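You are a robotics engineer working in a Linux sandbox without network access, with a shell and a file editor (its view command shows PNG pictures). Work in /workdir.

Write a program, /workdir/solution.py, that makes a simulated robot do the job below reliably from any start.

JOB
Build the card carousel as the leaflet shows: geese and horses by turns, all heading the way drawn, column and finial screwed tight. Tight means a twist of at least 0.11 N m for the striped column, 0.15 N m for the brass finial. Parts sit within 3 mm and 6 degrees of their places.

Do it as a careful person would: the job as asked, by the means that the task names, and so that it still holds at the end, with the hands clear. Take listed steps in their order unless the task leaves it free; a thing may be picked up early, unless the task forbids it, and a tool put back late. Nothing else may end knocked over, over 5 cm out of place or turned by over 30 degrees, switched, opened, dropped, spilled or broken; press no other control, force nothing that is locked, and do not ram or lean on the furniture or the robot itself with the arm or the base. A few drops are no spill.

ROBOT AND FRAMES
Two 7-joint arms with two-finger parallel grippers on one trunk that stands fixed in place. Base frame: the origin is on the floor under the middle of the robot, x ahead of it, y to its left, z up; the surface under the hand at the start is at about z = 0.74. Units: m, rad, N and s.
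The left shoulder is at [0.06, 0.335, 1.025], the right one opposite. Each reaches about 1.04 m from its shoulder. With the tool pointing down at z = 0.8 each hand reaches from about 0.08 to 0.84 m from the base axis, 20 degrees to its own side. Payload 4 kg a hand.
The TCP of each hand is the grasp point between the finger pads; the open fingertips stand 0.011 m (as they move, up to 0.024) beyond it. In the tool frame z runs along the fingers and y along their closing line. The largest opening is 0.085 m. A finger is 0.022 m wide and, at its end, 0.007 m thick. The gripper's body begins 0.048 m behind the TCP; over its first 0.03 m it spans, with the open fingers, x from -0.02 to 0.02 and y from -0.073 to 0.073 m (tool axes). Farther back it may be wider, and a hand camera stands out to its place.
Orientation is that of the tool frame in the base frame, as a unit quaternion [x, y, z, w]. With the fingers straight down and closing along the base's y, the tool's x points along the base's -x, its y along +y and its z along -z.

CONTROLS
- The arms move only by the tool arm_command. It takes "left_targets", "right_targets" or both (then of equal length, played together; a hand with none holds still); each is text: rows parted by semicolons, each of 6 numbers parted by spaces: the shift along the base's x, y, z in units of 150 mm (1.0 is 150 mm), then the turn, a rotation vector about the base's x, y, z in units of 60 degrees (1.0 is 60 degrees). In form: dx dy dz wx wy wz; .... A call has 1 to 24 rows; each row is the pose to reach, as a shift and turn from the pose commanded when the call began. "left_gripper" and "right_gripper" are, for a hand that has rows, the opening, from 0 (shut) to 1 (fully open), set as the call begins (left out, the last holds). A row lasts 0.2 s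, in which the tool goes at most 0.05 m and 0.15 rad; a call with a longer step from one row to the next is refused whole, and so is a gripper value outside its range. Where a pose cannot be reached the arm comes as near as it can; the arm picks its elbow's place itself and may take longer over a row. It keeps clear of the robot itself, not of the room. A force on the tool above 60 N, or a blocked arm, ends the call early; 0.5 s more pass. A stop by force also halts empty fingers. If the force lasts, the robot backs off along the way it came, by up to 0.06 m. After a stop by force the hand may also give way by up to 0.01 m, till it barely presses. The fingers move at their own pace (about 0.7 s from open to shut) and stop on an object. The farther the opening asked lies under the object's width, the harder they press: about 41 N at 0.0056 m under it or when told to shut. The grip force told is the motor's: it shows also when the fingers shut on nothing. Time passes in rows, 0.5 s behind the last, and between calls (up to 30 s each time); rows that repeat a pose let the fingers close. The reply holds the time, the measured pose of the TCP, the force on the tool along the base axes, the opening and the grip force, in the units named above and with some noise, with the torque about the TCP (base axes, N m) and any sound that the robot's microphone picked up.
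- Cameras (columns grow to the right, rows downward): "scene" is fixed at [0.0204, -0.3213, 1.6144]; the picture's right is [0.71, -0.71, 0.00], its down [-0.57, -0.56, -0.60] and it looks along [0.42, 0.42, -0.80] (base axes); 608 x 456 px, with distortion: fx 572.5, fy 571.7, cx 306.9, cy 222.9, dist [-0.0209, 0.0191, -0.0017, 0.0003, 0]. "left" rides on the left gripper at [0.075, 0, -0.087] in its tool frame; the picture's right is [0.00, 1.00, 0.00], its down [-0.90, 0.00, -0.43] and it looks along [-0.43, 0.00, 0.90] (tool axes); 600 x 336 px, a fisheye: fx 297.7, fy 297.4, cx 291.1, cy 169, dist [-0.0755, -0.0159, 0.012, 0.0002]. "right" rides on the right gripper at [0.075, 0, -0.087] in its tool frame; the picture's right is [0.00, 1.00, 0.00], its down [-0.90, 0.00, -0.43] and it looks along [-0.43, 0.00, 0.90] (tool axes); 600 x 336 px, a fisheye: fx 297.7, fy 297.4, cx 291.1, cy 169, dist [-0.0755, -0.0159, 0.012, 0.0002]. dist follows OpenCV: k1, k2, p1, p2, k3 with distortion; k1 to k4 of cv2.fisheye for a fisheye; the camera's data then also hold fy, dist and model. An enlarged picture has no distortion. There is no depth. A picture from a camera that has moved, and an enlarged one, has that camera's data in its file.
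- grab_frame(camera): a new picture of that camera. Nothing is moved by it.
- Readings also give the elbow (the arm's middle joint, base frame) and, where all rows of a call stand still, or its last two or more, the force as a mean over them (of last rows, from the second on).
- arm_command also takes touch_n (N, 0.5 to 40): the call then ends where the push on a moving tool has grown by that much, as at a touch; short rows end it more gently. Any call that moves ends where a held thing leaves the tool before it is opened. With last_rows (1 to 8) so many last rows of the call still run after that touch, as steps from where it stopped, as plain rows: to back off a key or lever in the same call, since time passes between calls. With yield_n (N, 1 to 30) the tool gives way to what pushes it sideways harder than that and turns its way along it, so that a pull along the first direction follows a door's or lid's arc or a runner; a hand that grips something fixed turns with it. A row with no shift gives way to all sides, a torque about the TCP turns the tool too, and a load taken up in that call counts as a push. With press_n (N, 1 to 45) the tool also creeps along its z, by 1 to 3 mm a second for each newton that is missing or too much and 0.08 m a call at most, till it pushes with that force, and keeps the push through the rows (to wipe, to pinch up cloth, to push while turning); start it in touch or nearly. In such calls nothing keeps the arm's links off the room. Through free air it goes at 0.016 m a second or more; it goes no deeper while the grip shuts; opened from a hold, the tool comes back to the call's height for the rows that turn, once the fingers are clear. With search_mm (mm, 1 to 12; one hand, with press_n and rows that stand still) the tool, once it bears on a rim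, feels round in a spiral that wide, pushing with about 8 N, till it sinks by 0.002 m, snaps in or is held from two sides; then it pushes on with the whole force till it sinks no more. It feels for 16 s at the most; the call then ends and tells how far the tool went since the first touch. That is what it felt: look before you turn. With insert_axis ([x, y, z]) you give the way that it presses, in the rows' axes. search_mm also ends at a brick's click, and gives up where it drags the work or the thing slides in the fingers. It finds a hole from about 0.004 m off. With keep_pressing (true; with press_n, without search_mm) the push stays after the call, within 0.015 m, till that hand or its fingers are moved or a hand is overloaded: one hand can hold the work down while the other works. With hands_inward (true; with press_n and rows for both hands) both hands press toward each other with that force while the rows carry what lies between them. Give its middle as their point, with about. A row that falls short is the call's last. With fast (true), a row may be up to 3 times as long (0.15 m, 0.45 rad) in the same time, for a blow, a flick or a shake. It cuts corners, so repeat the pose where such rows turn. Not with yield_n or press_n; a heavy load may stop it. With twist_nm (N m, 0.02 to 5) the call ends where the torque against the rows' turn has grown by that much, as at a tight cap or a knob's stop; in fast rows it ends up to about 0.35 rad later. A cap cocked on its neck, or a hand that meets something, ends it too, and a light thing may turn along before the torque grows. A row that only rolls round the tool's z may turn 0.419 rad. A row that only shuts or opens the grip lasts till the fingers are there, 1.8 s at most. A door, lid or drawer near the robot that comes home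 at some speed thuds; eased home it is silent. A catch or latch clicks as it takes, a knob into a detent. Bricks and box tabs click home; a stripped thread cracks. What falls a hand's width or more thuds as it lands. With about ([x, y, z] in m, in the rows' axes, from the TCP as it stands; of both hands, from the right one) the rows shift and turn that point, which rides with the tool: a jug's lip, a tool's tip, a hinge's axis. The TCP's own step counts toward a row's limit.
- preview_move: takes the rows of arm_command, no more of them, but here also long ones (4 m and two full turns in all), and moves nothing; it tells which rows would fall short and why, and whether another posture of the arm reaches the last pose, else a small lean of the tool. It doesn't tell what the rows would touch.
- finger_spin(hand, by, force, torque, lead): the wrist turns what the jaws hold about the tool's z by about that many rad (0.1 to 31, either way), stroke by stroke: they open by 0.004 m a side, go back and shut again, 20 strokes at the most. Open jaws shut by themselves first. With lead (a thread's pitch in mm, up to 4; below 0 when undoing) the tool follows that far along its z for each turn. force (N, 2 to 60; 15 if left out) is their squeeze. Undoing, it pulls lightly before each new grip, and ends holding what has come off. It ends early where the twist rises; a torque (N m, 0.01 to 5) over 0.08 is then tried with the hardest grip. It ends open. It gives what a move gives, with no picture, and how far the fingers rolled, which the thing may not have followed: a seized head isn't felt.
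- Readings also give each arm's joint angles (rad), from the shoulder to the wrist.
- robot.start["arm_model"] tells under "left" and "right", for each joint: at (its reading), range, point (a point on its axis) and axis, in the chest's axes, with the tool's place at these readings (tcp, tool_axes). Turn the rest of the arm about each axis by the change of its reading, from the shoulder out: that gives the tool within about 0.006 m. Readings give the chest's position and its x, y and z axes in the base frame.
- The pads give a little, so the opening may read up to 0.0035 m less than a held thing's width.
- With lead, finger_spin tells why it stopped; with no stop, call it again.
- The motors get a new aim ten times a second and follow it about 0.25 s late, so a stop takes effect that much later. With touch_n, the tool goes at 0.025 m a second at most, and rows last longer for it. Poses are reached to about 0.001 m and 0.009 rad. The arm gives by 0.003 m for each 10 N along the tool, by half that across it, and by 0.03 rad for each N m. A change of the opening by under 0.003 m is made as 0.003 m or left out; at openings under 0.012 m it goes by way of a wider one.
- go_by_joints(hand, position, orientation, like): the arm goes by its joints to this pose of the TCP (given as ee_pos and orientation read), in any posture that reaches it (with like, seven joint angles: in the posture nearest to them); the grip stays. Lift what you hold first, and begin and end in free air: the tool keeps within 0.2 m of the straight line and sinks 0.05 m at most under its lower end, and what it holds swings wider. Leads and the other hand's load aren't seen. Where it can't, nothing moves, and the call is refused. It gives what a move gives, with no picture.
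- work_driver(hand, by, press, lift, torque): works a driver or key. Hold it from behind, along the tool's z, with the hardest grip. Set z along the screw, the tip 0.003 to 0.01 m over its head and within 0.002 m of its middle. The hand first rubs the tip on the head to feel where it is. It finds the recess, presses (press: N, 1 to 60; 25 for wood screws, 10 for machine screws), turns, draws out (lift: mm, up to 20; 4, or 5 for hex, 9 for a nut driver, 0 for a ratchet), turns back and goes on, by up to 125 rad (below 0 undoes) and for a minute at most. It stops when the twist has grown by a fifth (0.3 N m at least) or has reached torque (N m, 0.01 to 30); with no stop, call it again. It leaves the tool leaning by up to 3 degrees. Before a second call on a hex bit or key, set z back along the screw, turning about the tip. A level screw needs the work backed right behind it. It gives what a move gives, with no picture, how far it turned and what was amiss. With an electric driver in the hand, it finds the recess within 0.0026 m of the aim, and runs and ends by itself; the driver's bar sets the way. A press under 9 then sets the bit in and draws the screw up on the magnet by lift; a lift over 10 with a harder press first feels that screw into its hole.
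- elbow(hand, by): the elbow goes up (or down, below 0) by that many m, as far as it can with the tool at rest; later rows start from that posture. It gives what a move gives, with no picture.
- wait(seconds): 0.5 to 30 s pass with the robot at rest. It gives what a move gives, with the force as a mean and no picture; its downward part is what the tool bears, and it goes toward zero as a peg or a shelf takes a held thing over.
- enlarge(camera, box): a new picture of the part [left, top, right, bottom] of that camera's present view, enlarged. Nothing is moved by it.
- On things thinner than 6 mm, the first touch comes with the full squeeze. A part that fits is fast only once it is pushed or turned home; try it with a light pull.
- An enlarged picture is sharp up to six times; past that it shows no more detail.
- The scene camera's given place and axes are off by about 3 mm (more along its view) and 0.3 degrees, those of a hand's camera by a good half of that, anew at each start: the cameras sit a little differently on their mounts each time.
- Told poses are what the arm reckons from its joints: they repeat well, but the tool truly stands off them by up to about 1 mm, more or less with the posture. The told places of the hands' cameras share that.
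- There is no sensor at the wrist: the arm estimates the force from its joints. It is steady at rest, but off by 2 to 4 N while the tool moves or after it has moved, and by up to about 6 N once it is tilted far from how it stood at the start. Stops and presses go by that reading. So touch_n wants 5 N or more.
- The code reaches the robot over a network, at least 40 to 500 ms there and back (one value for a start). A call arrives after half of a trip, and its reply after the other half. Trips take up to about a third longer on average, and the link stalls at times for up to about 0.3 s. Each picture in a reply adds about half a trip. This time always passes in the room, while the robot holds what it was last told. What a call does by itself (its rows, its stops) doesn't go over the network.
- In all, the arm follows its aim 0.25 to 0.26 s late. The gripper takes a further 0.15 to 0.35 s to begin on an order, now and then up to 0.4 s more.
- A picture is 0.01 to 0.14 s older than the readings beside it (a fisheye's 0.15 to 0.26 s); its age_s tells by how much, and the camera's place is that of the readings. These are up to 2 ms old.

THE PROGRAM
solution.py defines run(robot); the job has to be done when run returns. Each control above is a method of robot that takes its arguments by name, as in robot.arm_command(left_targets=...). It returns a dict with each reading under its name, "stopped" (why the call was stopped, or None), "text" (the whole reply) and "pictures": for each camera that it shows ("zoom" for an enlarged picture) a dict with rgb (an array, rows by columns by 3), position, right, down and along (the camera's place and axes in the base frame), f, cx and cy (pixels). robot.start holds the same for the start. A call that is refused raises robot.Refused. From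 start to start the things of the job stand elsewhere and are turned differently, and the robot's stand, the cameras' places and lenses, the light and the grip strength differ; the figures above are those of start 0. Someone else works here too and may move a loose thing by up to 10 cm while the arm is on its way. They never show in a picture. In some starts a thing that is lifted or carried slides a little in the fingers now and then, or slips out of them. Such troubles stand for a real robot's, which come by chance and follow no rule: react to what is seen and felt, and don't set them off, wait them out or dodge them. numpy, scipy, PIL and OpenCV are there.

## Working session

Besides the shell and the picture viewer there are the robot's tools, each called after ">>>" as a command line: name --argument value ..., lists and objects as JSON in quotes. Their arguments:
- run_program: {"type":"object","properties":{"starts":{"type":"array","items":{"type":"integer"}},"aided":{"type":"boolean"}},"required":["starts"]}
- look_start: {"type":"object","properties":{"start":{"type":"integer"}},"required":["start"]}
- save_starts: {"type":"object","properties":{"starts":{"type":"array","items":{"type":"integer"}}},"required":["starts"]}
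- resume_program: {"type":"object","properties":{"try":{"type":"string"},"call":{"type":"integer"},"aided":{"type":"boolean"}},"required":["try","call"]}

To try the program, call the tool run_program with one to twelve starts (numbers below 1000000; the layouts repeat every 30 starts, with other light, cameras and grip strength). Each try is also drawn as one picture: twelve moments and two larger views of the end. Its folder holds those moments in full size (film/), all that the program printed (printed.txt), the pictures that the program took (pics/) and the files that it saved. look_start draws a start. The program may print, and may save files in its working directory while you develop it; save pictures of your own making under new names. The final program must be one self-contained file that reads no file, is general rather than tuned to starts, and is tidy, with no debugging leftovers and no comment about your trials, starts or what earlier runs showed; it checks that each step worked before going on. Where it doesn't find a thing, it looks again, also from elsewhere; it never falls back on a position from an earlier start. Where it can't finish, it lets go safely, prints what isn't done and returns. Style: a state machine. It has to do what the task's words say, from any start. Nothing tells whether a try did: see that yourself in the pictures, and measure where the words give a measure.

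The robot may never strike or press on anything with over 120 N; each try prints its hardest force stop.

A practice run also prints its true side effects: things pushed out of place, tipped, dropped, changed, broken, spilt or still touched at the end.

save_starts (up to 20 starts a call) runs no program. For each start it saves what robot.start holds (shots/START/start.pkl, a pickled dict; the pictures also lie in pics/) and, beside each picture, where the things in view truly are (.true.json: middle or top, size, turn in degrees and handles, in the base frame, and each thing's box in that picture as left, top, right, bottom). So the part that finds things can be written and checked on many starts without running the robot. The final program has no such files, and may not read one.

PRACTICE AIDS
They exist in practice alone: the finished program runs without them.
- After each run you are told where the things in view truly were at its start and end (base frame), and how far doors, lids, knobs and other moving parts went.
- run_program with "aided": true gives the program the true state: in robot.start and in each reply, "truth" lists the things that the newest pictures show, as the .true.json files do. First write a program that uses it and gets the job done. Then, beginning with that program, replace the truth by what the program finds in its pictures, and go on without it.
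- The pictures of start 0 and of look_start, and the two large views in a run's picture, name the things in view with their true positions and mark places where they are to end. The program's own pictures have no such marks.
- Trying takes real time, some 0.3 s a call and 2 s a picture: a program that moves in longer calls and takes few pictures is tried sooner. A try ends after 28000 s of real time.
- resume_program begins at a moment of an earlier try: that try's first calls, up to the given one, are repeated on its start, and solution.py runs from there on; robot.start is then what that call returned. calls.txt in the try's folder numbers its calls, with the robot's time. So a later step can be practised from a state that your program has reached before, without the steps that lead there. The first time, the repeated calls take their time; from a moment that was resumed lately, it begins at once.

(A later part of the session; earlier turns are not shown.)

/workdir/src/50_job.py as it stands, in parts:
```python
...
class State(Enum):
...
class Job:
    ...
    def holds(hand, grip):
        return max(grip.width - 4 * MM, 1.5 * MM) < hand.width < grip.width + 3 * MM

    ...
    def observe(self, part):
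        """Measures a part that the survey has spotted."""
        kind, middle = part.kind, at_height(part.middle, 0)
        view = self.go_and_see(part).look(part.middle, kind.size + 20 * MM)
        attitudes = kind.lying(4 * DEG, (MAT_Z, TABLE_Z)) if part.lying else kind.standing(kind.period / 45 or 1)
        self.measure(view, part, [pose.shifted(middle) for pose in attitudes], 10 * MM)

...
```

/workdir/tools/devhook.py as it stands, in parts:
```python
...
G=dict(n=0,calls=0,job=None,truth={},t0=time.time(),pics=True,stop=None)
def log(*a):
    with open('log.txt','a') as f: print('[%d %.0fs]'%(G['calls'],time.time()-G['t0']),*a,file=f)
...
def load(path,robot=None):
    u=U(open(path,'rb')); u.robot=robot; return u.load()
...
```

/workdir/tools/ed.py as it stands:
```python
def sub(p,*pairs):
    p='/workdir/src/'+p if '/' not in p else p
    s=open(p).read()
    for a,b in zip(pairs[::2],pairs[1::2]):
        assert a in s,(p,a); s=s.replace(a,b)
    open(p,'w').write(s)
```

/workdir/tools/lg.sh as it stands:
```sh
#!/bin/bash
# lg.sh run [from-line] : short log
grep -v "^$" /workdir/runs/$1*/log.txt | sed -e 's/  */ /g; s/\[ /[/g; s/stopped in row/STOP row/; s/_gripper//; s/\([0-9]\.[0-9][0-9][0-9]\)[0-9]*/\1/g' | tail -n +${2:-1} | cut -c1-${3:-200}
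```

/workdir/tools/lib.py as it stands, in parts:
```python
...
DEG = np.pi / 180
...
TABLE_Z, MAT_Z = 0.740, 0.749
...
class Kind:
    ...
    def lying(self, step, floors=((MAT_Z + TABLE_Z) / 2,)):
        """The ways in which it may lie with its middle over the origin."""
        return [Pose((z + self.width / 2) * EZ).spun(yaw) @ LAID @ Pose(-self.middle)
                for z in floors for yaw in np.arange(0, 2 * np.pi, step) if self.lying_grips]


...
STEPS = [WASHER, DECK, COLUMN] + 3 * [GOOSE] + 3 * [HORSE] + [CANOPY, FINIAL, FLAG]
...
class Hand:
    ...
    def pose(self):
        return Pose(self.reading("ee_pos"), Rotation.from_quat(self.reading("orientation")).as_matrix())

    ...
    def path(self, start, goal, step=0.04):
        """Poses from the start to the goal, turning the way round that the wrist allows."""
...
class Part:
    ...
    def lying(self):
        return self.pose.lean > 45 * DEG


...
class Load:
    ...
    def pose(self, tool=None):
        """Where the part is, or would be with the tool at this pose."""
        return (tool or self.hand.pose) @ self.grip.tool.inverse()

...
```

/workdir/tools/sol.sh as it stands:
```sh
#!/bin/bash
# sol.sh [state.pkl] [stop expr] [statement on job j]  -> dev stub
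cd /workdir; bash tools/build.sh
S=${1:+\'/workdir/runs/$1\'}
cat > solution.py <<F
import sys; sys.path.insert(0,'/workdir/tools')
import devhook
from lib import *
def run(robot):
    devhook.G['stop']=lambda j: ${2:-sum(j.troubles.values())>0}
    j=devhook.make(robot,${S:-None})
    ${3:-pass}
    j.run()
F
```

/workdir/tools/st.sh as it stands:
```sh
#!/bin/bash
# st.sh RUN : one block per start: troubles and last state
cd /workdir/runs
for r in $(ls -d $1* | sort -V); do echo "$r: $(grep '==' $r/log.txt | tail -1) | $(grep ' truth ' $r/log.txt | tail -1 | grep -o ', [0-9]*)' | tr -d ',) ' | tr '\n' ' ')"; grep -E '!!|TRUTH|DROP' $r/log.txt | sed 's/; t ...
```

View /workdir/out/a.png

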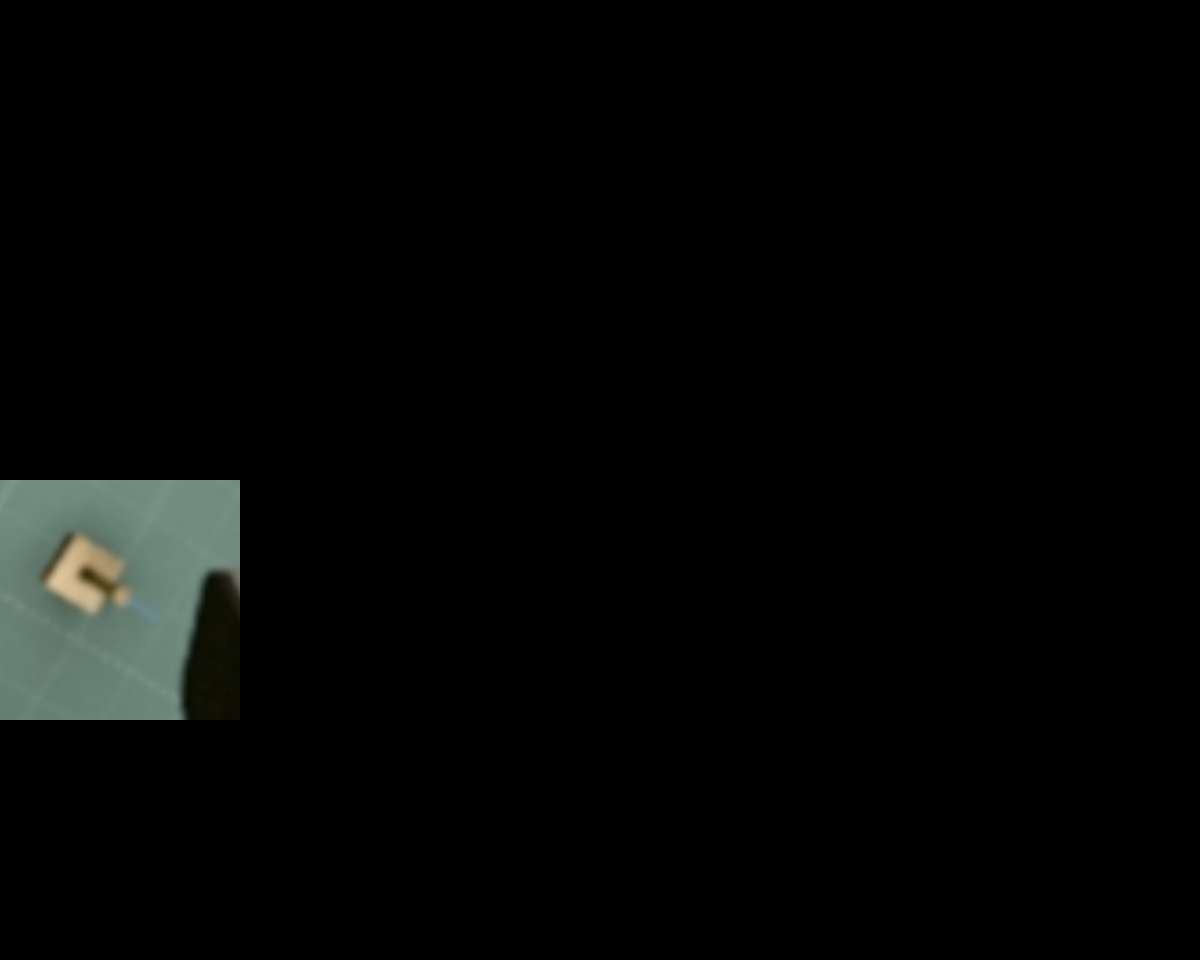

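```bash
cd /workdir && python3 - <<'E'
import sys; sys.path.insert(0,'tools')
from ed import sub
sub('50_job.py','kind.lying(4 * DEG, (MAT_Z, TABLE_Z))','kind.lying(1.5 * DEG, (MAT_Z, (MAT_Z + TABLE_Z) / 2, TABLE_Z))')
E
cat >> tools/devhook.py <<'E'
def skipper(j):
    "stats mode: after a drop of a figure/flag, survey for data, then skip that step"
    if j.state is State.RECOVER and j.load and not j.holds(j.load.hand,j.load.grip):
        log('DROP',j.part.kind.name,'at',j.load.pose().p*1000,'from',j.load.source.p*1000); G['dropped']=j.part
    if j.state is State.PICK and G.get('dropped'):
        p=G.pop('dropped')
        if p.kind.foot:
            loose=j.room.loose(p.kind); j.room.parts.remove(loose[-1]); lib.STEPS.pop(j.step); j.troubles[j.step]=0
    return j.step>=len(STEPS) and j.state is State.PICK
E
bash tools/sol.sh "" "devhook.skipper(j)"; cat solution.py
```

```text
import sys; sys.path.insert(0,'/workdir/tools')
import devhook
from lib import *
def run(robot):
    devhook.G['stop']=lambda j: devhook.skipper(j)
    j=devhook.make(robot,None)
    pass
    j.run()
```

>>> run_program --starts '[43,44,45,46,47,48]' --aided true

```text
start 43: the program ran to its end; ended at 714 s after 438 calls; force stops 0; side effects: cr goose1 is still touched; picture: runs/035_start43/film.png
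truly, at the start (base frame, m): carousel base middle [0.467, -0.12, 0.78], turned -90.0 degrees; plastic washer middle [0.302, 0.016, 0.759], turned -90.0 degrees; carousel deck middle [0.289, 0.139, 0.762], turned -161.0 degrees; carousel goose middle [0.441, -0.274, 0.801], turned -90.0 degrees; carousel horse middle [0.441, -0.35, 0.801], turned -90.0 degrees; carousel goose middle [0.521, -0.425, 0.801], turned -90.0 degrees; carousel horse middle [0.521, -0.275, 0.801], turned -90.0 degrees; carousel goose middle [0.521, -0.35, 0.801], turned -90.0 degrees; carousel horse middle [0.441, -0.425, 0.801], turned -90.0 degrees; striped canopy middle [0.495, 0.145, 0.773], turned -90.0 degrees; pennant flag middle [0.331, -0.372, 0.777], turned -90.0 degrees; striped column middle [0.507, 0.015, 0.814], turned -90.0 degrees; brass finial middle [0.325, -0.162, 0.762], turned 128.0 degrees; carousel project board middle [0.412, -0.119, 0.751], turned -90.0 degrees; carousel leaflet middle [0.757, -0.12, 0.873], turned -88.0 degrees
truly, at the end (base frame, m): carousel base middle [0.398, -0.046, 0.78], turned -107.0 degrees; carousel deck middle [0.399, -0.046, 0.786], turned -177.0 degrees; carousel goose middle [0.44, -0.019, 0.824], turned 123.0 degrees; carousel horse middle [0.441, -0.35, 0.801], turned -90.0 degrees; carousel goose middle [0.33, -0.433, 1.028], turned -149.0 degrees; carousel horse middle [0.521, -0.275, 0.801], turned -90.0 degrees; carousel goose middle [0.401, -0.095, 0.824], turned 3.0 degrees; carousel horse middle [0.441, -0.424, 0.801], turned -90.0 degrees; striped canopy middle [0.495, 0.145, 0.773], turned -90.0 degrees; pennant flag middle [0.331, -0.372, 0.777], turned -90.0 degrees; striped column middle [0.398, -0.046, 0.865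], turned 150.0 degrees; brass finial middle [0.325, -0.162, 0.762], turned 128.0 degrees; tree layer middle [0.526, -0.665, 0.799], turned -90.0 degrees; battery light bar middle [0.479, -0.665, 0.757], turned -90.0 degrees; scalloped mount middle [0.574, -0.665, 0.799], turned -90.0 degrees
CALIBRATE, step 1: the left camera's views of the base do not agree
MOUNT, step 6: the right arm cannot reach [0.4 0.  1.1]
MOUNT, step 6: the goose does not go into its seat
MOUNT, step 6: the hand can reach no place for the goose
MOUNT, step 6: the hand can reach no place for the goose
MOUNT, step 6: the hand can reach no place for the goose
MOUNT, step 6: the hand can reach no place for the goose
while clearing the hands: the right arm cannot reach [ 0.5 -0.4  0.8]
while clearing the hands: the right arm cannot reach [ 0.3 -0.5  1.1]
Not done: goose, horse, horse, horse, canopy, finial, flag

start 44: the program ran to its end; ended at 1414 s after 1001 calls; force stops 0; side effects: cr canopy is still touched; picture: runs/035_start44/film.png
truly, at the start (base frame, m): carousel base middle [0.592, 0.019, 0.78], turned -90.0 degrees; plastic washer middle [0.426, 0.153, 0.759], turned -90.0 degrees; carousel deck middle [0.416, 0.303, 0.762], turned -47.0 degrees; carousel goose middle [0.568, -0.136, 0.801], turned -90.0 degrees; carousel horse middle [0.569, -0.211, 0.801], turned -90.0 degrees; carousel goose middle [0.649, -0.285, 0.801], turned -90.0 degrees; carousel horse middle [0.648, -0.135, 0.801], turned -90.0 degrees; carousel goose middle [0.649, -0.21, 0.801], turned -90.0 degrees; carousel horse middle [0.569, -0.286, 0.801], turned -90.0 degrees; striped canopy middle [0.642, 0.3, 0.773], turned -70.0 degrees; pennant flag middle [0.459, -0.234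, 0.777], turned -90.0 degrees; striped column middle [0.631, 0.155, 0.814], turned -90.0 degrees; brass finial middle [0.503, -0.155, 0.762], turned 25.0 degrees; carousel project board middle [0.537, 0.019, 0.751], turned -90.0 degrees; carousel leaflet middle [0.859, -0.056, 0.873], turned -89.0 degrees
truly, at the end (base frame, m): carousel base middle [0.595, 0.017, 0.78], turned -90.0 degrees; carousel deck middle [0.595, 0.018, 0.786], turned 17.0 degrees; carousel goose middle [0.544, 0.029, 0.824], turned -103.0 degrees; carousel horse middle [0.56, -0.021, 0.824], turned -43.0 degrees; carousel goose middle [0.61, -0.032, 0.824], turned 17.0 degrees; carousel horse middle [0.562, 0.003, 0.787], turned 21.0 degrees; carousel goose middle [0.62, -0.007, 0.787], turned -35.0 degrees; carousel horse middle [0.647, -0.07, 0.75], turned -40.0 degrees; striped canopy middle [0.296, 0.451, 1.034], turned -53.0 degrees; pennant flag middle [0.459, -0.235, 0.777], turned -90.0 degrees; striped column middle [0.595, 0.017, 0.865], turned -135.0 degrees; brass finial middle [0.503, -0.155, 0.762], turned 25.0 degrees
MOUNT, step 10: the canopy does not go into its seat
MOUNT, step 10: the canopy does not go into its seat
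MOUNT, step 10: the canopy does not go into its seat
MOUNT, step 10: the canopy does not go into its seat
MOUNT, step 10: the canopy does not go into its seat
MOUNT, step 10: the canopy does not go into its seat
while clearing the hands: the canopy is not seen in the fingers
Not done: canopy, finial, flag

start 45: the program ran to its end; ended at 354 s after 229 calls; force stops 0; side effects: none; picture: runs/035_start45/film.png
truly, at the start (base frame, m): carousel base middle [0.504, -0.024, 0.78], turned -88.0 degrees; plastic washer middle [0.335, 0.106, 0.759], turned -88.0 degrees; carousel deck middle [0.361, 0.227, 0.762], turned -88.0 degrees; carousel goose middle [0.484, -0.18, 0.801], turned -88.0 degrees; carousel horse middle [0.486, -0.255, 0.801], turned -88.0 degrees; carousel goose middle [0.569, -0.327, 0.801], turned -88.0 degrees; carousel horse middle [0.564, -0.177, 0.801], turned -88.0 degrees; carousel goose middle [0.566, -0.252, 0.801], turned -88.0 degrees; carousel horse middle [0.489, -0.33, 0.801], turned -88.0 degrees; striped canopy middle [0.523, 0.242, 0.773], turned -88.0 degrees; pennant flag middle [0.377, -0.281, 0.777], turned -88.0 degrees; striped column middle [0.708, -0.017, 0.755], turned 164.0 degrees; brass finial middle [0.443, -0.224, 0.762], turned -179.0 degrees; carousel project board middle [0.449, -0.026, 0.751], turned -88.0 degrees; carousel leaflet middle [0.819, -0.063, 0.873], turned -99.0 degrees
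truly, at the end (base frame, m): carousel base middle [0.504, -0.024, 0.78], turned -88.0 degrees; carousel deck middle [0.505, -0.023, 0.786], turned -178.0 degrees; carousel goose middle [0.484, -0.18, 0.801], turned -88.0 degrees; carousel horse middle [0.486, -0.255, 0.801], turned -88.0 degrees; carousel goose middle [0.569, -0.327, 0.801], turned -88.0 degrees; carousel horse middle [0.564, -0.177, 0.801], turned -88.0 degrees; carousel goose middle [0.566, -0.252, 0.801], turned -88.0 degrees; carousel horse middle [0.489, -0.33, 0.801], turned -88.0 degrees; striped canopy middle [0.523, 0.242, 0.773], turned -88.0 degrees; pennant flag middle [0.377, -0.281, 0.777], turned -88.0 degrees; striped column middle [0.708, -0.017, 0.755], turned 164.0 degrees; brass finial middle [0.443, -0.224, 0.762], turned -179.0 degrees; tree layer middle [0.576, -0.615, 0.799], turned -90.0 degrees; battery light bar middle [0.529, -0.615, 0.757], turned -90.0 degrees
PICK, step 3: no hand can get at the column
PICK, step 3: no hand can get at the column
PICK, step 3: no hand can get at the column
PICK, step 3: no hand can get at the column
PICK, step 3: no hand can get at the column
PICK, step 3: no hand can get at the column
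Not done: column, goose, goose, goose, horse, horse, horse, canopy, finial, flag

start 46: the program ran to its end; ended at 925 s after 533 calls; force stops 0; side effects: none; picture: runs/035_start46/film.png
truly, at the start (base frame, m): carousel base middle [0.503, -0.03, 0.78], turned -89.0 degrees; plastic washer middle [0.336, 0.102, 0.759], turned -89.0 degrees; carousel deck middle [0.325, 0.237, 0.762], turned -153.0 degrees; carousel goose middle [0.48, -0.186, 0.801], turned -89.0 degrees; carousel horse middle [0.481, -0.261, 0.801], turned -89.0 degrees; carousel goose middle [0.562, -0.334, 0.801], turned -89.0 degrees; carousel horse middle [0.56, -0.185, 0.801], turned -89.0 degrees; carousel goose middle [0.561, -0.259, 0.801], turned -89.0 degrees; carousel horse middle [0.482, -0.336, 0.801], turned -89.0 degrees; striped canopy middle [0.526, 0.235, 0.773], turned -89.0 degrees; pennant flag middle [0.372, -0.285, 0.777], turned -89.0 degrees; striped column middle [0.634, 0.181, 0.755], turned -99.0 degrees; brass finial middle [0.306, -0.124, 0.762], turned 55.0 degrees; carousel project board middle [0.448, -0.031, 0.751], turned -89.0 degrees; tree layer middle [0.576, -0.615, 0.799], turned -90.0 degrees; battery light bar middle [0.529, -0.615, 0.757], turned -90.0 degrees
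truly, at the end (base frame, m): carousel base middle [0.503, -0.029, 0.78], turned -90.0 degrees; carousel deck middle [0.503, -0.029, 0.786], turned 138.0 degrees; carousel goose middle [0.468, -0.067, 0.824], turned -42.0 degrees; carousel horse middle [0.452, -0.018, 0.824], turned -102.0 degrees; carousel goose middle [0.487, 0.021, 0.824], turned -162.0 degrees; carousel horse middle [0.538, 0.01, 0.824], turned 138.0 degrees; carousel goose middle [0.554, -0.04, 0.824], turned 79.0 degrees; carousel horse middle [0.519, -0.078, 0.824], turned 18.0 degrees; striped canopy middle [0.503, -0.029, 0.896], turned -49.0 degrees; pennant flag middle [0.514, -0.037, 0.962], turned -36.0 degrees; striped column middle [0.503, -0.029, 0.865], turned -14.0 degrees; brass finial middle [0.503, -0.029, 0.933], turned -69.0 degrees; tree layer middle [0.576, -0.615, 0.799], turned -90.0 degrees; battery light bar middle [0.529, -0.615, 0.757], turned -90.0 degrees
CHECK, step 12: the flag does not sit in its place
The carousel is built.

start 47: the program ran to its end; ended at 603 s after 371 calls; force stops 0; side effects: cr goose1 is still touched; picture: runs/035_start47/film.png
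truly, at the start (base frame, m): carousel base middle [0.453, -0.087, 0.78], turned -88.0 degrees; plastic washer middle [0.283, 0.042, 0.759], turned -88.0 degrees; carousel deck middle [0.26, 0.177, 0.762], turned -142.0 degrees; carousel goose middle [0.433, -0.243, 0.801], turned -88.0 degrees; carousel horse middle [0.436, -0.318, 0.801], turned -88.0 degrees; carousel goose middle [0.518, -0.39, 0.801], turned -88.0 degrees; carousel horse middle [0.513, -0.241, 0.801], turned -88.0 degrees; carousel goose middle [0.516, -0.315, 0.801], turned -88.0 degrees; carousel horse middle [0.438, -0.393, 0.801], turned -88.0 degrees; striped canopy middle [0.487, 0.207, 0.773], turned 129.0 degrees; pennant flag middle [0.327, -0.345, 0.777], turned -88.0 degrees; striped column middle [0.644, -0.033, 0.755], turned 148.0 degrees; brass finial middle [0.29, -0.174, 0.762], turned 77.0 degrees; carousel project board middle [0.398, -0.089, 0.751], turned -88.0 degrees; carousel leaflet middle [0.766, -0.073, 0.873], turned -96.0 degrees
truly, at the end (base frame, m): carousel base middle [0.451, -0.086, 0.78], turned -97.0 degrees; carousel deck middle [0.451, -0.086, 0.786], turned 145.0 degrees; carousel goose middle [0.419, -0.131, 0.824], turned -35.0 degrees; carousel horse middle [0.436, -0.318, 0.801], turned -88.0 degrees; carousel goose middle [0.318, -0.439, 1.024], turned -150.0 degrees; carousel horse middle [0.513, -0.241, 0.801], turned -88.0 degrees; carousel goose middle [0.5, -0.09, 0.824], turned 86.0 degrees; carousel horse middle [0.438, -0.393, 0.801], turned -88.0 degrees; striped canopy middle [0.487, 0.207, 0.773], turned 129.0 degrees; pennant flag middle [0.327, -0.345, 0.777], turned -88.0 degrees; striped column middle [0.451, -0.086, 0.865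], turned 145.0 degrees; brass finial middle [0.29, -0.174, 0.762], turned 77.0 degrees; tree layer middle [0.526, -0.665, 0.799], turned -90.0 degrees; battery light bar middle [0.479, -0.665, 0.757], turned -90.0 degrees; scalloped mount middle [0.574, -0.665, 0.799], turned -90.0 degrees
MOUNT, step 6: the right arm cannot reach [ 0.4 -0.   1.1]
MOUNT, step 6: the right arm cannot reach [ 0.4 -0.   1. ]
MOUNT, step 6: the right arm cannot reach [ 0.4 -0.   1. ]
MOUNT, step 6: the right arm cannot reach [ 0.4 -0.   1. ]
MOUNT, step 6: the right arm cannot reach [ 0.4 -0.   1. ]
MOUNT, step 6: the right arm cannot reach [ 0.4 -0.   1. ]
while clearing the hands: the right arm cannot reach [ 0.4 -0.   1.1]
Not done: goose, horse, horse, horse, canopy, finial, flag

start 48: the program ran to its end; ended at 236 s after 146 calls; force stops 0; side effects: none; picture: runs/035_start48/film.png
truly, at the start (base frame, m): carousel base middle [0.431, 0.073, 0.78], turned -90.0 degrees; plastic washer middle [0.266, 0.208, 0.759], turned -90.0 degrees; carousel deck middle [0.304, 0.356, 0.762], turned -7.0 degrees; carousel goose middle [0.406, -0.082, 0.801], turned -90.0 degrees; carousel horse middle [0.406, -0.157, 0.801], turned -90.0 degrees; carousel goose middle [0.486, -0.232, 0.801], turned -90.0 degrees; carousel horse middle [0.486, -0.083, 0.801], turned -90.0 degrees; carousel goose middle [0.486, -0.157, 0.801], turned -90.0 degrees; carousel horse middle [0.406, -0.232, 0.801], turned -90.0 degrees; striped canopy middle [0.483, 0.335, 0.773], turned -90.0 degrees; pennant flag middle [0.296, -0.18, 0.777], turned -90.0 degrees; striped column middle [0.559, 0.222, 0.762], turned 97.0 degrees; brass finial middle [0.361, -0.041, 0.762], turned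 -140.0 degrees; carousel leaflet middle [0.701, 0.072, 0.873], turned -90.0 degrees; carousel project board middle [0.376, 0.073, 0.751], turned -90.0 degrees; scalloped mount middle [0.574, -0.515, 0.799], turned -90.0 degrees
truly, at the end (base frame, m): carousel base middle [0.431, 0.072, 0.78], turned -90.0 degrees; plastic washer middle [0.431, 0.072, 0.771], turned -57.0 degrees; carousel deck middle [0.431, 0.072, 0.786], turned 30.0 degrees; carousel goose middle [0.406, -0.082, 0.801], turned -90.0 degrees; carousel horse middle [0.406, -0.157, 0.801], turned -90.0 degrees; carousel goose middle [0.486, -0.232, 0.801], turned -90.0 degrees; carousel horse middle [0.486, -0.083, 0.801], turned -90.0 degrees; carousel goose middle [0.486, -0.157, 0.801], turned -90.0 degrees; carousel horse middle [0.406, -0.232, 0.801], turned -90.0 degrees; striped canopy middle [0.483, 0.335, 0.773], turned -90.0 degrees; pennant flag middle [0.296, -0.18, 0.777], turned -90.0 degrees; striped column middle [0.559, 0.222, 0.761], turned 88.0 degrees; brass finial middle [0.361, -0.041, 0.762], turned -140.0 degrees; tree layer middle [0.526, -0.515, 0.799], turned -90.0 degrees; battery light bar middle [0.479, -0.515, 0.757], turned -90.0 degrees; scalloped mount middle [0.574, -0.515, 0.799], turned -90.0 degrees
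RELAY, step 3: the left arm cannot reach [0.3 0.  0.8]
SURVEY, step 3: arm_command was refused: row 1 steps farther than a row can; nothing moved
SURVEY, step 3: arm_command was refused: row 1 steps farther than a row can; nothing moved
SURVEY, step 3: arm_command was refused: row 1 steps farther than a row can; nothing moved
SURVEY, step 3: arm_command was refused: row 1 steps farther than a row can; nothing moved
SURVEY, step 3: arm_command was refused: row 1 steps farther than a row can; nothing moved
Not done: column, goose, goose, goose, horse, horse, horse, canopy, finial, flag
```

```bash
cd /workdir; bash tools/st.sh 035 160; grep -n "TROUBLE" runs/035_start47/log.txt | head -1; bash tools/lg.sh 035_start47 1 220 | grep -B14 -A12 -m1 TROUBLE; grep -n -i "short\|reach" runs/035_start47/calls.txt | head -5
```

```text
035_start43: [435 928s] == FINISH goose 5 t=701 | 0 4 
    [34 54s] !! TROUBLE the left camera's views of the base do not agree
    [55 75s] TRUTH [([0.302, 0.016, 0.759], -90.0, 0)]
    [81 116s] TRUTH [([0.302, 0.016, 0.759], -90.0, 0)]
    [274 580s] !! TROUBLE the right arm cannot reach [0.4 0. 1.1]
    [292 612s] TRUTH [([0.442, -0.02, 0.824], 121.0, 0), ([0.521, -0.425, 0.801], -91.0, 0), ([0.399, -0.099, 0.824], 1.0, 0), ([0.52, -0.425, 0.827], -91.0, 0)
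    [362 804s] !! TROUBLE the goose does not go into its seat
    [381 835s] TRUTH [([0.439, -0.018, 0.824], 124.0, 4), ([0.347, -0.021, 0.856], -112.0, 0), ([0.402, -0.095, 0.824], 4.0, 4), ([0.437, -0.018, 0.826], 123.0,
    [381 837s] !! TROUBLE the hand can reach no place for the goose
    [399 865s] TRUTH [([0.44, -0.019, 0.824], 123.0, 4), ([0.323, -0.437, 1.025], -150.0, 35), ([0.401, -0.095, 0.824], 3.0, 4)]
    [399 867s] !! TROUBLE the hand can reach no place for the goose
    [417 896s] TRUTH [([0.44, -0.019, 0.824], 123.0, 4), ([0.323, -0.437, 1.025], -150.0, 35), ([0.401, -0.095, 0.824], 3.0, 4)]
    [417 898s] !! TROUBLE the hand can reach no place for the goose
    [435 927s] TRUTH [([0.44, -0.019, 0.824], 123.0, 4), ([0.323, -0.437, 1.025], -150.0, 35), ([0.401, -0.095, 0.824], 3.0, 4)]
    [435 928s] !! TROUBLE the hand can reach no place for the goose
035_start44: [997 2028s] == FINISH canopy 9 t=1406 | 0 4 0 0 0 0 0 
    [466 936s] !! TROUBLE the canopy does not go into its seat
    [485 964s] TRUTH [([0.59, 0.011, 0.963], -44.0, 1), ([0.59, 0.011, 0.957], -44.0, 1), ([0.59, 0.012, 0.949], -44.0, 1), ([0.59, 0.012, 0.974], -44.0, 1), ([
    [568 1128s] !! TROUBLE the canopy does not go into its seat
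    [587 1163s] TRUTH [([0.599, 0.006, 0.957], -51.0, 7), ([0.599, 0.006, 0.951], -51.0, 7), ([0.599, 0.006, 0.948], -51.0, 7), ([0.599, 0.007, 0.973], -51.0, 7
    [673 1356s] !! TROUBLE the canopy does not go into its seat
    [692 1386s] TRUTH [([0.598, 0.008, 0.957], -55.0, 7), ([0.598, 0.009, 0.951], -55.0, 7), ([0.598, 0.009, 0.948], -55.0, 7), ([0.598, 0.008, 0.973], -55.0, 7
    [787 1579s] !! TROUBLE the canopy does not go into its seat
    [806 1616s] TRUTH [([0.597, 0.008, 0.958], -51.0, 6), ([0.597, 0.008, 0.952], -51.0, 6), ([0.598, 0.008, 0.948], -51.0, 6), ([0.597, 0.008, 0.973], -51.0, 6
    [888 1804s] !! TROUBLE the canopy does not go into its seat
    [907 1837s] TRUTH [([0.595, 0.007, 0.958], -81.0, 6), ([0.596, 0.007, 0.952], -81.0, 6), ([0.596, 0.007, 0.948], -81.0, 6), ([0.595, 0.007, 0.973], -81.0, 6
    [997 2028s] !! TROUBLE the canopy does not go into its seat
035_start45: [228 331s] == FINISH column 2 t=349 | 0 
    [108 175s] !! TROUBLE no hand can get at the column
    [130 198s] TRUTH [([0.708, -0.017, 0.755], 164.0, 90)]
    [132 206s] !! TROUBLE no hand can get at the column
    [154 229s] TRUTH [([0.708, -0.017, 0.755], 164.0, 90)]
    [156 237s] !! TROUBLE no hand can get at the column
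    [178 259s] TRUTH [([0.708, -0.017, 0.755], 164.0, 90)]
    [180 267s] !! TROUBLE no hand can get at the column
    [202 289s] TRUTH [([0.708, -0.017, 0.755], 164.0, 90)]
    [204 297s] !! TROUBLE no hand can get at the column
    [226 322s] TRUTH [([0.708, -0.017, 0.755], 164.0, 90)]
    [228 331s] !! TROUBLE no hand can get at the column
035_start46: [532 1156s] == FINISH flag 12 t=919 | 0 0 0 0 0 0 0 
    [509 1130s] !! TROUBLE the flag does not sit in its place
    [529 1152s] TRUTH [([0.514, -0.037, 0.962], -36.0, 4)]
035_start47: [369 756s] == FINISH goose 5 t=599 | 0 4 1 3 
    [265 542s] !! TROUBLE the right arm cannot reach [ 0.4 -0. 1.1]
    [283 576s] TRUTH [([0.419, -0.131, 0.824], -35.0, 4), ([0.518, -0.39, 0.801], -89.0, 0), ([0.5, -0.09, 0.824], 86.0, 3), ([0.519, -0.39, 0.827], -89.0, 0), 
    [285 590s] !! TROUBLE the right arm cannot reach [ 0.4 -0. 1. ]
    [304 618s] TRUTH [([0.419, -0.131, 0.824], -35.0, 4), ([0.319, -0.439, 1.023], -150.0, 30), ([0.5, -0.09, 0.824], 86.0, 3), ([0.439, -0.045, 0.984], -156.0,
    [306 631s] !! TROUBLE the right arm cannot reach [ 0.4 -0. 1. ]
    [325 661s] TRUTH [([0.419, -0.131, 0.824], -35.0, 4), ([0.319, -0.439, 1.023], -150.0, 30), ([0.5, -0.09, 0.824], 86.0, 3), ([0.438, -0.044, 0.984], -156.0,
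    [327 673s] !! TROUBLE the right arm cannot reach [ 0.4 -0. 1. ]
    [346 704s] TRUTH [([0.419, -0.131, 0.824], -35.0, 4), ([0.319, -0.44, 1.023], -151.0, 30), ([0.5, -0.09, 0.824], 86.0, 3), ([0.439, -0.044, 0.984], -156.0, 
    [348 717s] !! TROUBLE the right arm cannot reach [ 0.4 -0. 1. ]
    [367 745s] TRUTH [([0.419, -0.131, 0.824], -35.0, 4), ([0.32, -0.439, 1.023], -151.0, 30), ([0.5, -0.09, 0.824], 86.0, 3), ([0.32, -0.44, 1.023], -150.0, 30
    [369 756s] !! TROUBLE the right arm cannot reach [ 0.4 -0. 1. ]
035_start48: [138 225s] == FINISH column 2 t=220 | 0 
    [118 210s] !! TROUBLE the left arm cannot reach [0.3 0. 0.8]
    [122 214s] !! TROUBLE arm_command was refused: row 1 steps farther than a row can; nothing moved
    [126 217s] !! TROUBLE arm_command was refused: row 1 steps farther than a row can; nothing moved
    [130 220s] !! TROUBLE arm_command was refused: row 1 steps farther than a row can; nothing moved
    [134 222s] !! TROUBLE arm_command was refused: row 1 steps farther than a row can; nothing moved
    [138 225s] !! TROUBLE arm_command was refused: row 1 steps farther than a row can; nothing moved
188:[265 542s] !! TROUBLE the right arm cannot reach [ 0.4 -0.   1.1]
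[250 511s] r {'right': 0.2} p [502. -94.5 876.1] F [0.9 -2.2 -0.8] Tz 0.31 w 16.8 g 0 
[251 512s] == CHECK goose 4 t=416
[253 516s] f050_goose_locate_carousel sup 0.62 p [451.1 -84.9 0. ] d [0.8 2.7 0. ] loc [-2.1 1.9 0. ] rot [0. 0. -2.3]
[254 517s] f051_goose_check sup 0.80 p [503.1 -90.8 773.4] d [0.1 -0.6 0. ] loc [-0.6 -0.1 -0. ] rot [-0.4 -0.5 1.7]
[254 517s] == PICK goose 5 t=420
[254 517s] truth [('dec', 786, 0), ('goo', 824, 4), ('goo', 824, 3)]
[256 520s] f052_goose_measure sup 0.73 p [518.1 -390. 750.4] d [-0.9 1. 0. ] loc [-1.1 -0.9 0. ] rot [0. 0. -0.7]
[256 520s] plan 1.71 w3 right z [0.01, -0.5, -0.87] x [-0.02, 0.87, -0.5]
[258 523s] r {'right': 0.2} p [518.2 -386.1 904.3] F [0.1 -0.3 -0.1] Tz 0.05 w 16.8 g 0 
[259 524s] f053_goose_measure sup 0.76 p [518.1 -390. 750.4] d [0. 0. 0.] loc [0. 0. 0.] rot [0. -0. -0.1]
[261 526s] r {'touch_n': 10} p [518.3 -386.3 852.8] F [0.8 -1.3 0.8] Tz 0.18 w 16.8 g 0 
[262 529s] r {'right': 0.0} p [518.1 -386.2 852.8] F [0.2 -1.3 0.9] Tz 0.20 w 2.8 g 22 
[263 534s] == MOUNT goose 5 t=434
[265 542s] r {} p [460.1 -95.1 1057.4] F [0.4 -1. 1.4] Tz -0.02 w 3.2 g 22 ['right hand out of reach, approached as far as the arm can: row 12 (row 12: joint 3, 6 at its end (1 '] 
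[265 542s] !! TROUBLE the right arm cannot reach [0.4 -0. 1.1]
[265 542s] == RECOVER goose 5 t=440
[265 542s] == SURVEY goose 5 t=440
[266 545s] l {'left': 1.0} p [300.4 450.3 1069.9] F [-0.3 -0.2 0.1] Tz 0.00 w 84.9 g 0 
[269 552s] glance foot [362.22, 196.24, 941.52]
[271 555s] glance foot [436.1, 221.39, 947.61]
[273 558s] glance foot [614.05, 215.93, 952.1]
[275 562s] glance foot [514.09, 360.61, 947.41]
[277 567s] glance foot [363.22, -59.82, 941.28]
[279 570s] glance foot [439.65, -71.85, 948.05]
[281 573s] glance foot [617.68, -57.19, 951.64]
[283 576s] glance foot [518.98, -166.7, 947.53]
[283 576s] TRUTH [([0.419, -0.131, 0.824], -35.0, 4), ([0.518, -0.39, 0.801], -89.0, 0), ([0.5, -0.09, 0.824], 86.0, 3), ([0.519, -0.39, 0.827], -89.0, 0), ([0.518, -0.39, 1.007], -89.0, 0), ([0.459, -0.096, 1.006], -144
```

View /workdir/runs/035_start47/film.png

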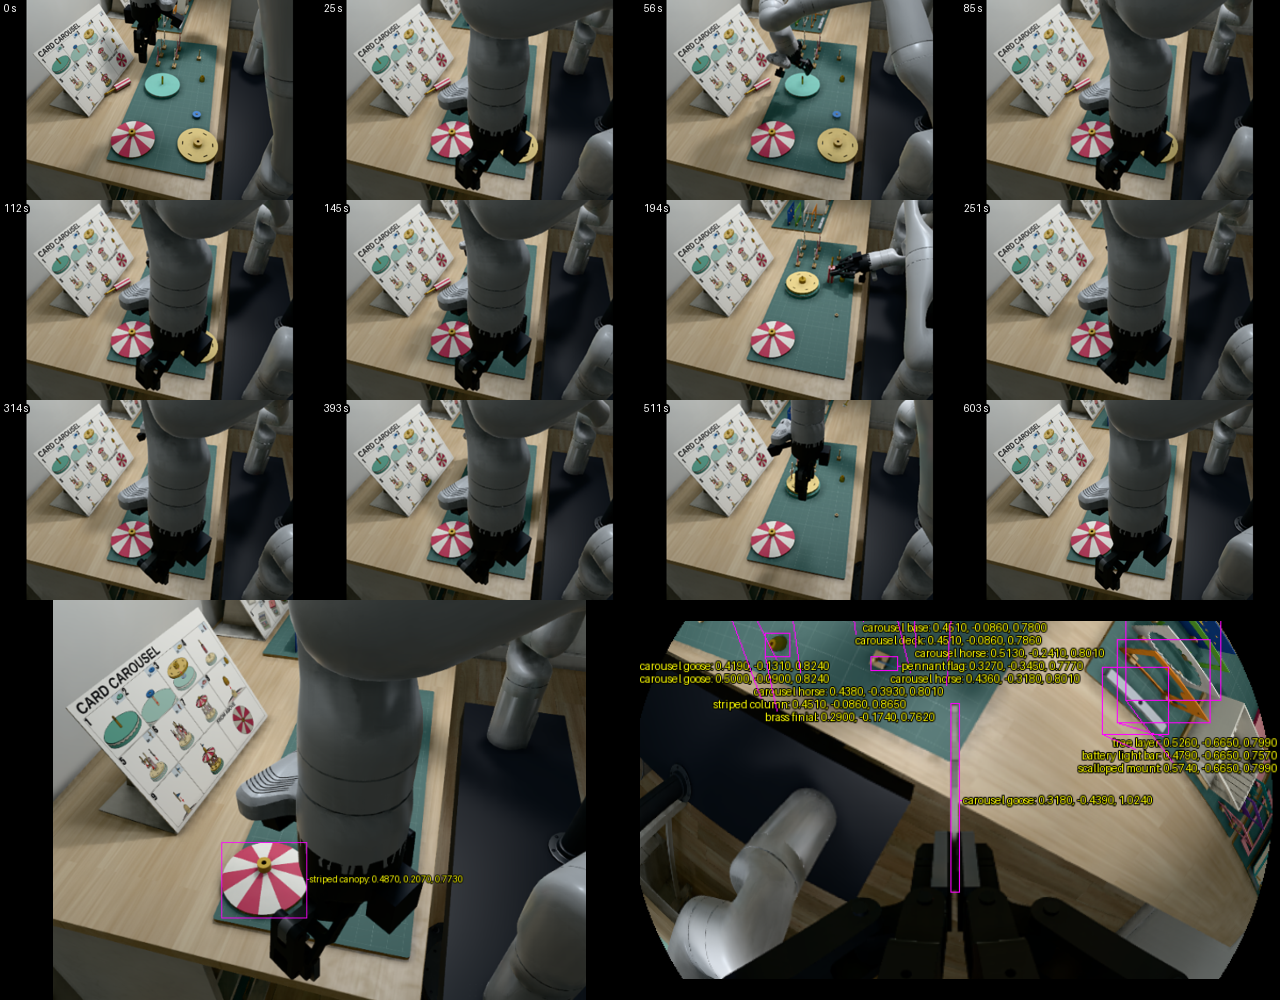

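```bash
cd /workdir && ls runs/035_start47 | grep -v "^f[0-9]\|^state" | head -20; sed -n '264,266p' runs/035_start47/calls.txt | cut -c1-400; grep -h "out of reach" runs/035_start4[3-8]/log.txt | sed 's/  */ /g' | cut -c1-260 | awk 'NR<8 || NR%4==0'; python3 - <<'E'
import pickle,numpy as np
d=pickle.load(open('shots/0/start.pkl','rb'))
for s in ('left','right'):
    m=d['arm_model'][s]
    print(s,{k:v for k,v in m.items() if k!='joints'})
    for j in m['joints']: print(j)
E
```

```text
calls.txt
film
film.png
log.txt
pics
printed.txt
solution.py
truth2.pkl
truth3.pkl
truth4.pkl
truth5.pkl
truth6.pkl
views1.pkl
views2.pkl
views3.pkl
views4.pkl
views5.pkl
views6.pkl
264 436.1 s arm_command
265 440.1 s arm_command
266 442.0 s arm_command
[274 580s] r {} p [ 384.9 -45.4 1059.1] F [-0.9 -0.4 1.7] Tz 0.21 w 2.8 g 32 ['right hand out of reach, approached as far as the arm can: row 11 (row 11: joint 6 at its end (1 is '] 
[265 542s] r {} p [ 460.1 -95.1 1057.4] F [ 0.4 -1. 1.4] Tz -0.02 w 3.2 g 22 ['right hand out of reach, approached as far as the arm can: row 12 (row 12: joint 3, 6 at its end (1 '] 
[285 590s] r {} p [ 441.2 -43.9 1035.4] F [-0.2 0.7 0.5] Tz 0.07 w 3.2 g 22 ['right hand out of reach, approached as far as the arm can: row 12 (row 12: joint 3, 6 at its end (1 '] 
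[286 591s] r {} p [ 439.5 -44.7 1041.6] F [ 0.6 -0.3 0.3] Tz 0.03 w 3.2 g 22 ['right hand out of reach, approached as far as the arm can: row 1 (row 1: joint 3, 6 at its end (1 is'] 
[306 631s] r {} p [ 440.5 -42.5 1035.8] F [ 1.1 -0.8 0.1] Tz -0.16 w 3.2 g 22 ['right hand out of reach, approached as far as the arm can: row 12 (row 12: joint 3, 6 at its end (1 '] 
[307 632s] r {} p [ 439.6 -42.9 1040.8] F [ 0.3 -0.6 -0.9] Tz -0.07 w 3.2 g 21 ['right hand out of reach, approached as far as the arm can: row 1 (row 1: joint 3, 6 at its end (1 is'] 
[327 673s] r {} p [ 441.5 -43.1 1036.1] F [0.5 1.3 1.5] Tz 0.11 w 3.2 g 23 ['right hand out of reach, approached as far as the arm can: row 12 (row 12: joint 3, 6 at its end (1 '] 
[328 674s] r {} p [ 440.2 -44.2 1041.4] F [-0.5 0.7 0.6] Tz 0.11 w 3.2 g 22 ['right hand out of reach, approached as far as the arm can: row 1 (row 1: joint 3, 6 at its end (1 is'] 
[370 757s] r {} p [ 440.3 -43.6 1038.4] F [ 0.1 -0.6 -0.8] Tz -0.01 w 3.2 g 22 ['right hand out of reach, approached as far as the arm can: row 1 (row 1: joint 3, 6 at its end (1 is'] 
[121 214s] l {} p [277.6 43.3 923.5] F [ 0. 0.4 -0.7] Tz -0.18 w 29.5 g 36 ['left hand out of reach, approached as far as the arm can: row 1 (row 1: the arm would meet the robot'] 
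[129 220s] l {} p [277.5 43.1 924.3] F [ 0. 0.7 -0.8] Tz -0.20 w 29.5 g 35 ['left hand out of reach, approached as far as the arm can: row 1 (row 1: the arm would meet the robot'] 
[137 225s] l {} p [277.5 43.1 924.3] F [ 0. 0.6 -0.8] Tz -0.21 w 29.5 g 36 ['left hand out of reach, approached as far as the arm can: row 1 (row 1: the arm would meet the robot'] 
left {'at': [-0.08831, 0.34435, -0.42569, 1.43798, 0.14155, 1.38789, 2.80108], 'range': [[-3.05433, 3.05433], [-2.19911, 2.19911], [-3.05433, 3.05433], [0.03491, 2.53073], [-3.05433, 3.05433], [-2.04204, 2.04204], [-3.05433, 3.05433]], 'point': [[0.06, 0.33, -0.1284], [0.0595, 0.3354, 0.0], [0.1297, 0.348, 0.198], [0.1985, 0.3482, 0.3969], [0.3898, 0.2737, 0.3603], [0.4879, 0.2387, 0.3412], [0.4881, 0.2384, 0.1738]], 'axis': [[0.0, 0.0, -1.0], [-0.0883, 0.9961, 0.0], [0.3363, 0.0298, 0.9413], [0.3068, 0.9415, -0.1394], [0.9271, -0.3287, -0.18], [0.3341, 0.9426, -0.0006], [0.0015, -0.0012, -1.0]], 'slides': [False, False, False, False, False, False, False], 'tcp': [0.4884, 0.2382, 0.0317], 'tool_axes': [[-1.0, 0.0, -0.0015], [0.0, 1.0, -0.0012], [0.0015, -0.0012, -1.0]]}Traceback (most recent call last):
  File "<stdin>", line 6, in <module>
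KeyError: 'joints'
```

```bash
cd /workdir && bash tools/lg.sh 035_start48 1 330 | grep -B8 -A8 -m1 TROUBLE; grep -h -o "STOP.*\|stopped in row.*" runs/035_start46/log.txt | head -2; grep -rh "commanded" runs/0[0-2]*/printed.txt | head -3 | cut -c1-400; grep -rh "preview\|would fall" runs/0*/printed.txt | head -5 | cut -c1-600
```

```text
[108 189s] plan 0.74 w30 left z [-0.32, -0.27, -0.91] x [-0.7, -0.59, 0.42]
[110 194s] l {'left': 0.494} p [558.5 221.4 830.8] F [0.9 0.9 1.5] Tz 0.00 w 42.4 g 0 
[111 195s] f028_column_measure sup 0.89 p [508.3 179.7 768.1] d [-0.6 -0.2 0.5] loc [-0.4 0.2 -0.7] rot [-0.6 0.7 0.2]
[113 197s] l {'touch_n': 10} p [557.6 220.8 774.8] F [0.8 0.2 0.1] Tz -0.26 w 42.4 g 0 
[114 200s] l {'left': 0.0} p [557.6 220.8 774.8] F [1.2 0.2 0.4] Tz -0.12 w 29.5 g 35 
[115 203s] == RELAY column 2 t=199
[117 209s] l {} p [278.2 43.2 878.8] F [-0.1 1.6 -0.7] Tz -0.25 w 29.5 g 36 ['left hand out of reach, approached as far as the arm can: row 16 (row 16: the arm would meet the rob'] 
[118 210s] l {} p [277.6 43. 876.9] F [-0.7 1.3 -0.6] Tz -0.10 w 29.5 g 36 ['left hand out of reach, approached as far as the arm can: row 1 (row 1: the arm would meet the robot'] 
[118 210s] !! TROUBLE the left arm cannot reach [0.3 0. 0.8]
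[118 210s] == RECOVER column 2 t=205
[119 212s] l {} p [277.6 43.2 923.6] F [0. 0.5 -1. ] Tz -0.20 w 29.5 g 36 ['left hand out of reach, approached as far as the arm can: row 3 (row 3: the arm would meet the robot'] 
[119 212s] == SURVEY column 2 t=207
[120 213s] r {'right': 1.0} p [300.2 -449.8 1070.5] F [0.5 1.5 0.1] Tz -0.02 w 84.8 g 0 
[121 214s] l {} p [277.6 43.3 923.5] F [0. 0.4 -0.7] Tz -0.18 w 29.5 g 36 ['left hand out of reach, approached as far as the arm can: row 1 (row 1: the arm would meet the robot'] 
[122 214s] !! TROUBLE arm_command was refused: row 1 steps farther than a row can; nothing moved
[122 214s] == RECOVER column 2 t=209
[123 215s] l {} p [277.5 43.1 924.3] F [0. 0.6 -0.5] Tz -0.21 w 29.5 g 36 ['left hand out of reach, approached as far as the arm can: row 1 (row 1: the arm would meet the robot'] 
stopped in row 19 (right hand): the force on the tool changed by as much as was asked; the  
stopped in row 16 (right hand): the force on the tool changed by as much as was asked; the  
down left p [ 468.9 -118.5  792.8] F [ 0.3 -0.2  1.6] T [-0.04  0.15  0.  ] w 28.4 0.1 stopped in row 3 (left hand): the force on the tool changed by as much as was asked; the commanded pose now lies on the row's line, as far along as the tool got ["stopped in row 3 (left hand): the force on the tool changed by as much as was asked; the commanded pose now lies on the row's line, as far along as th
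down left p [ 465.5 -120.6  807.8] F [-2.1 -0.6 -0.2] T [ 0.08 -0.16 -0.1 ] w 28.4 19.5 stopped in row 3 (left hand): the force on the tool changed by as much as was asked; the commanded pose now lies on the row's line, as far along as the tool got ["stopped in row 3 (left hand): the force on the tool changed by as much as was asked; the commanded pose now lies on the row's line, as far along as t
down left p [ 466.3 -120.4  888.9] F [-0.8  0.   1. ] T [-0.04 -0.08  0.13] w 29.9 19.7 stopped in row 2 (left hand): the force on the tool changed by as much as was asked; the commanded pose now lies on the row's line, as far along as the tool got ["stopped in row 2 (left hand): the force on the tool changed by as much as was asked; the commanded pose now lies on the row's line, as far along as t
{'stopped': None, 'text': 'right hand would fall short: row 3 (row 3: joint 6, 7 at its end (1 is at the shoulder); short by 0.001 m and 0.297 rad; another posture of the arm reaches the last pose)', 'right hand would fall short': 'row 3 (row 3: joint 6, 7 at its end (1 is at the shoulder); short by 0.001 m and 0.297 rad; another posture of the arm reaches the last pose)', 'pictures': {}}
```

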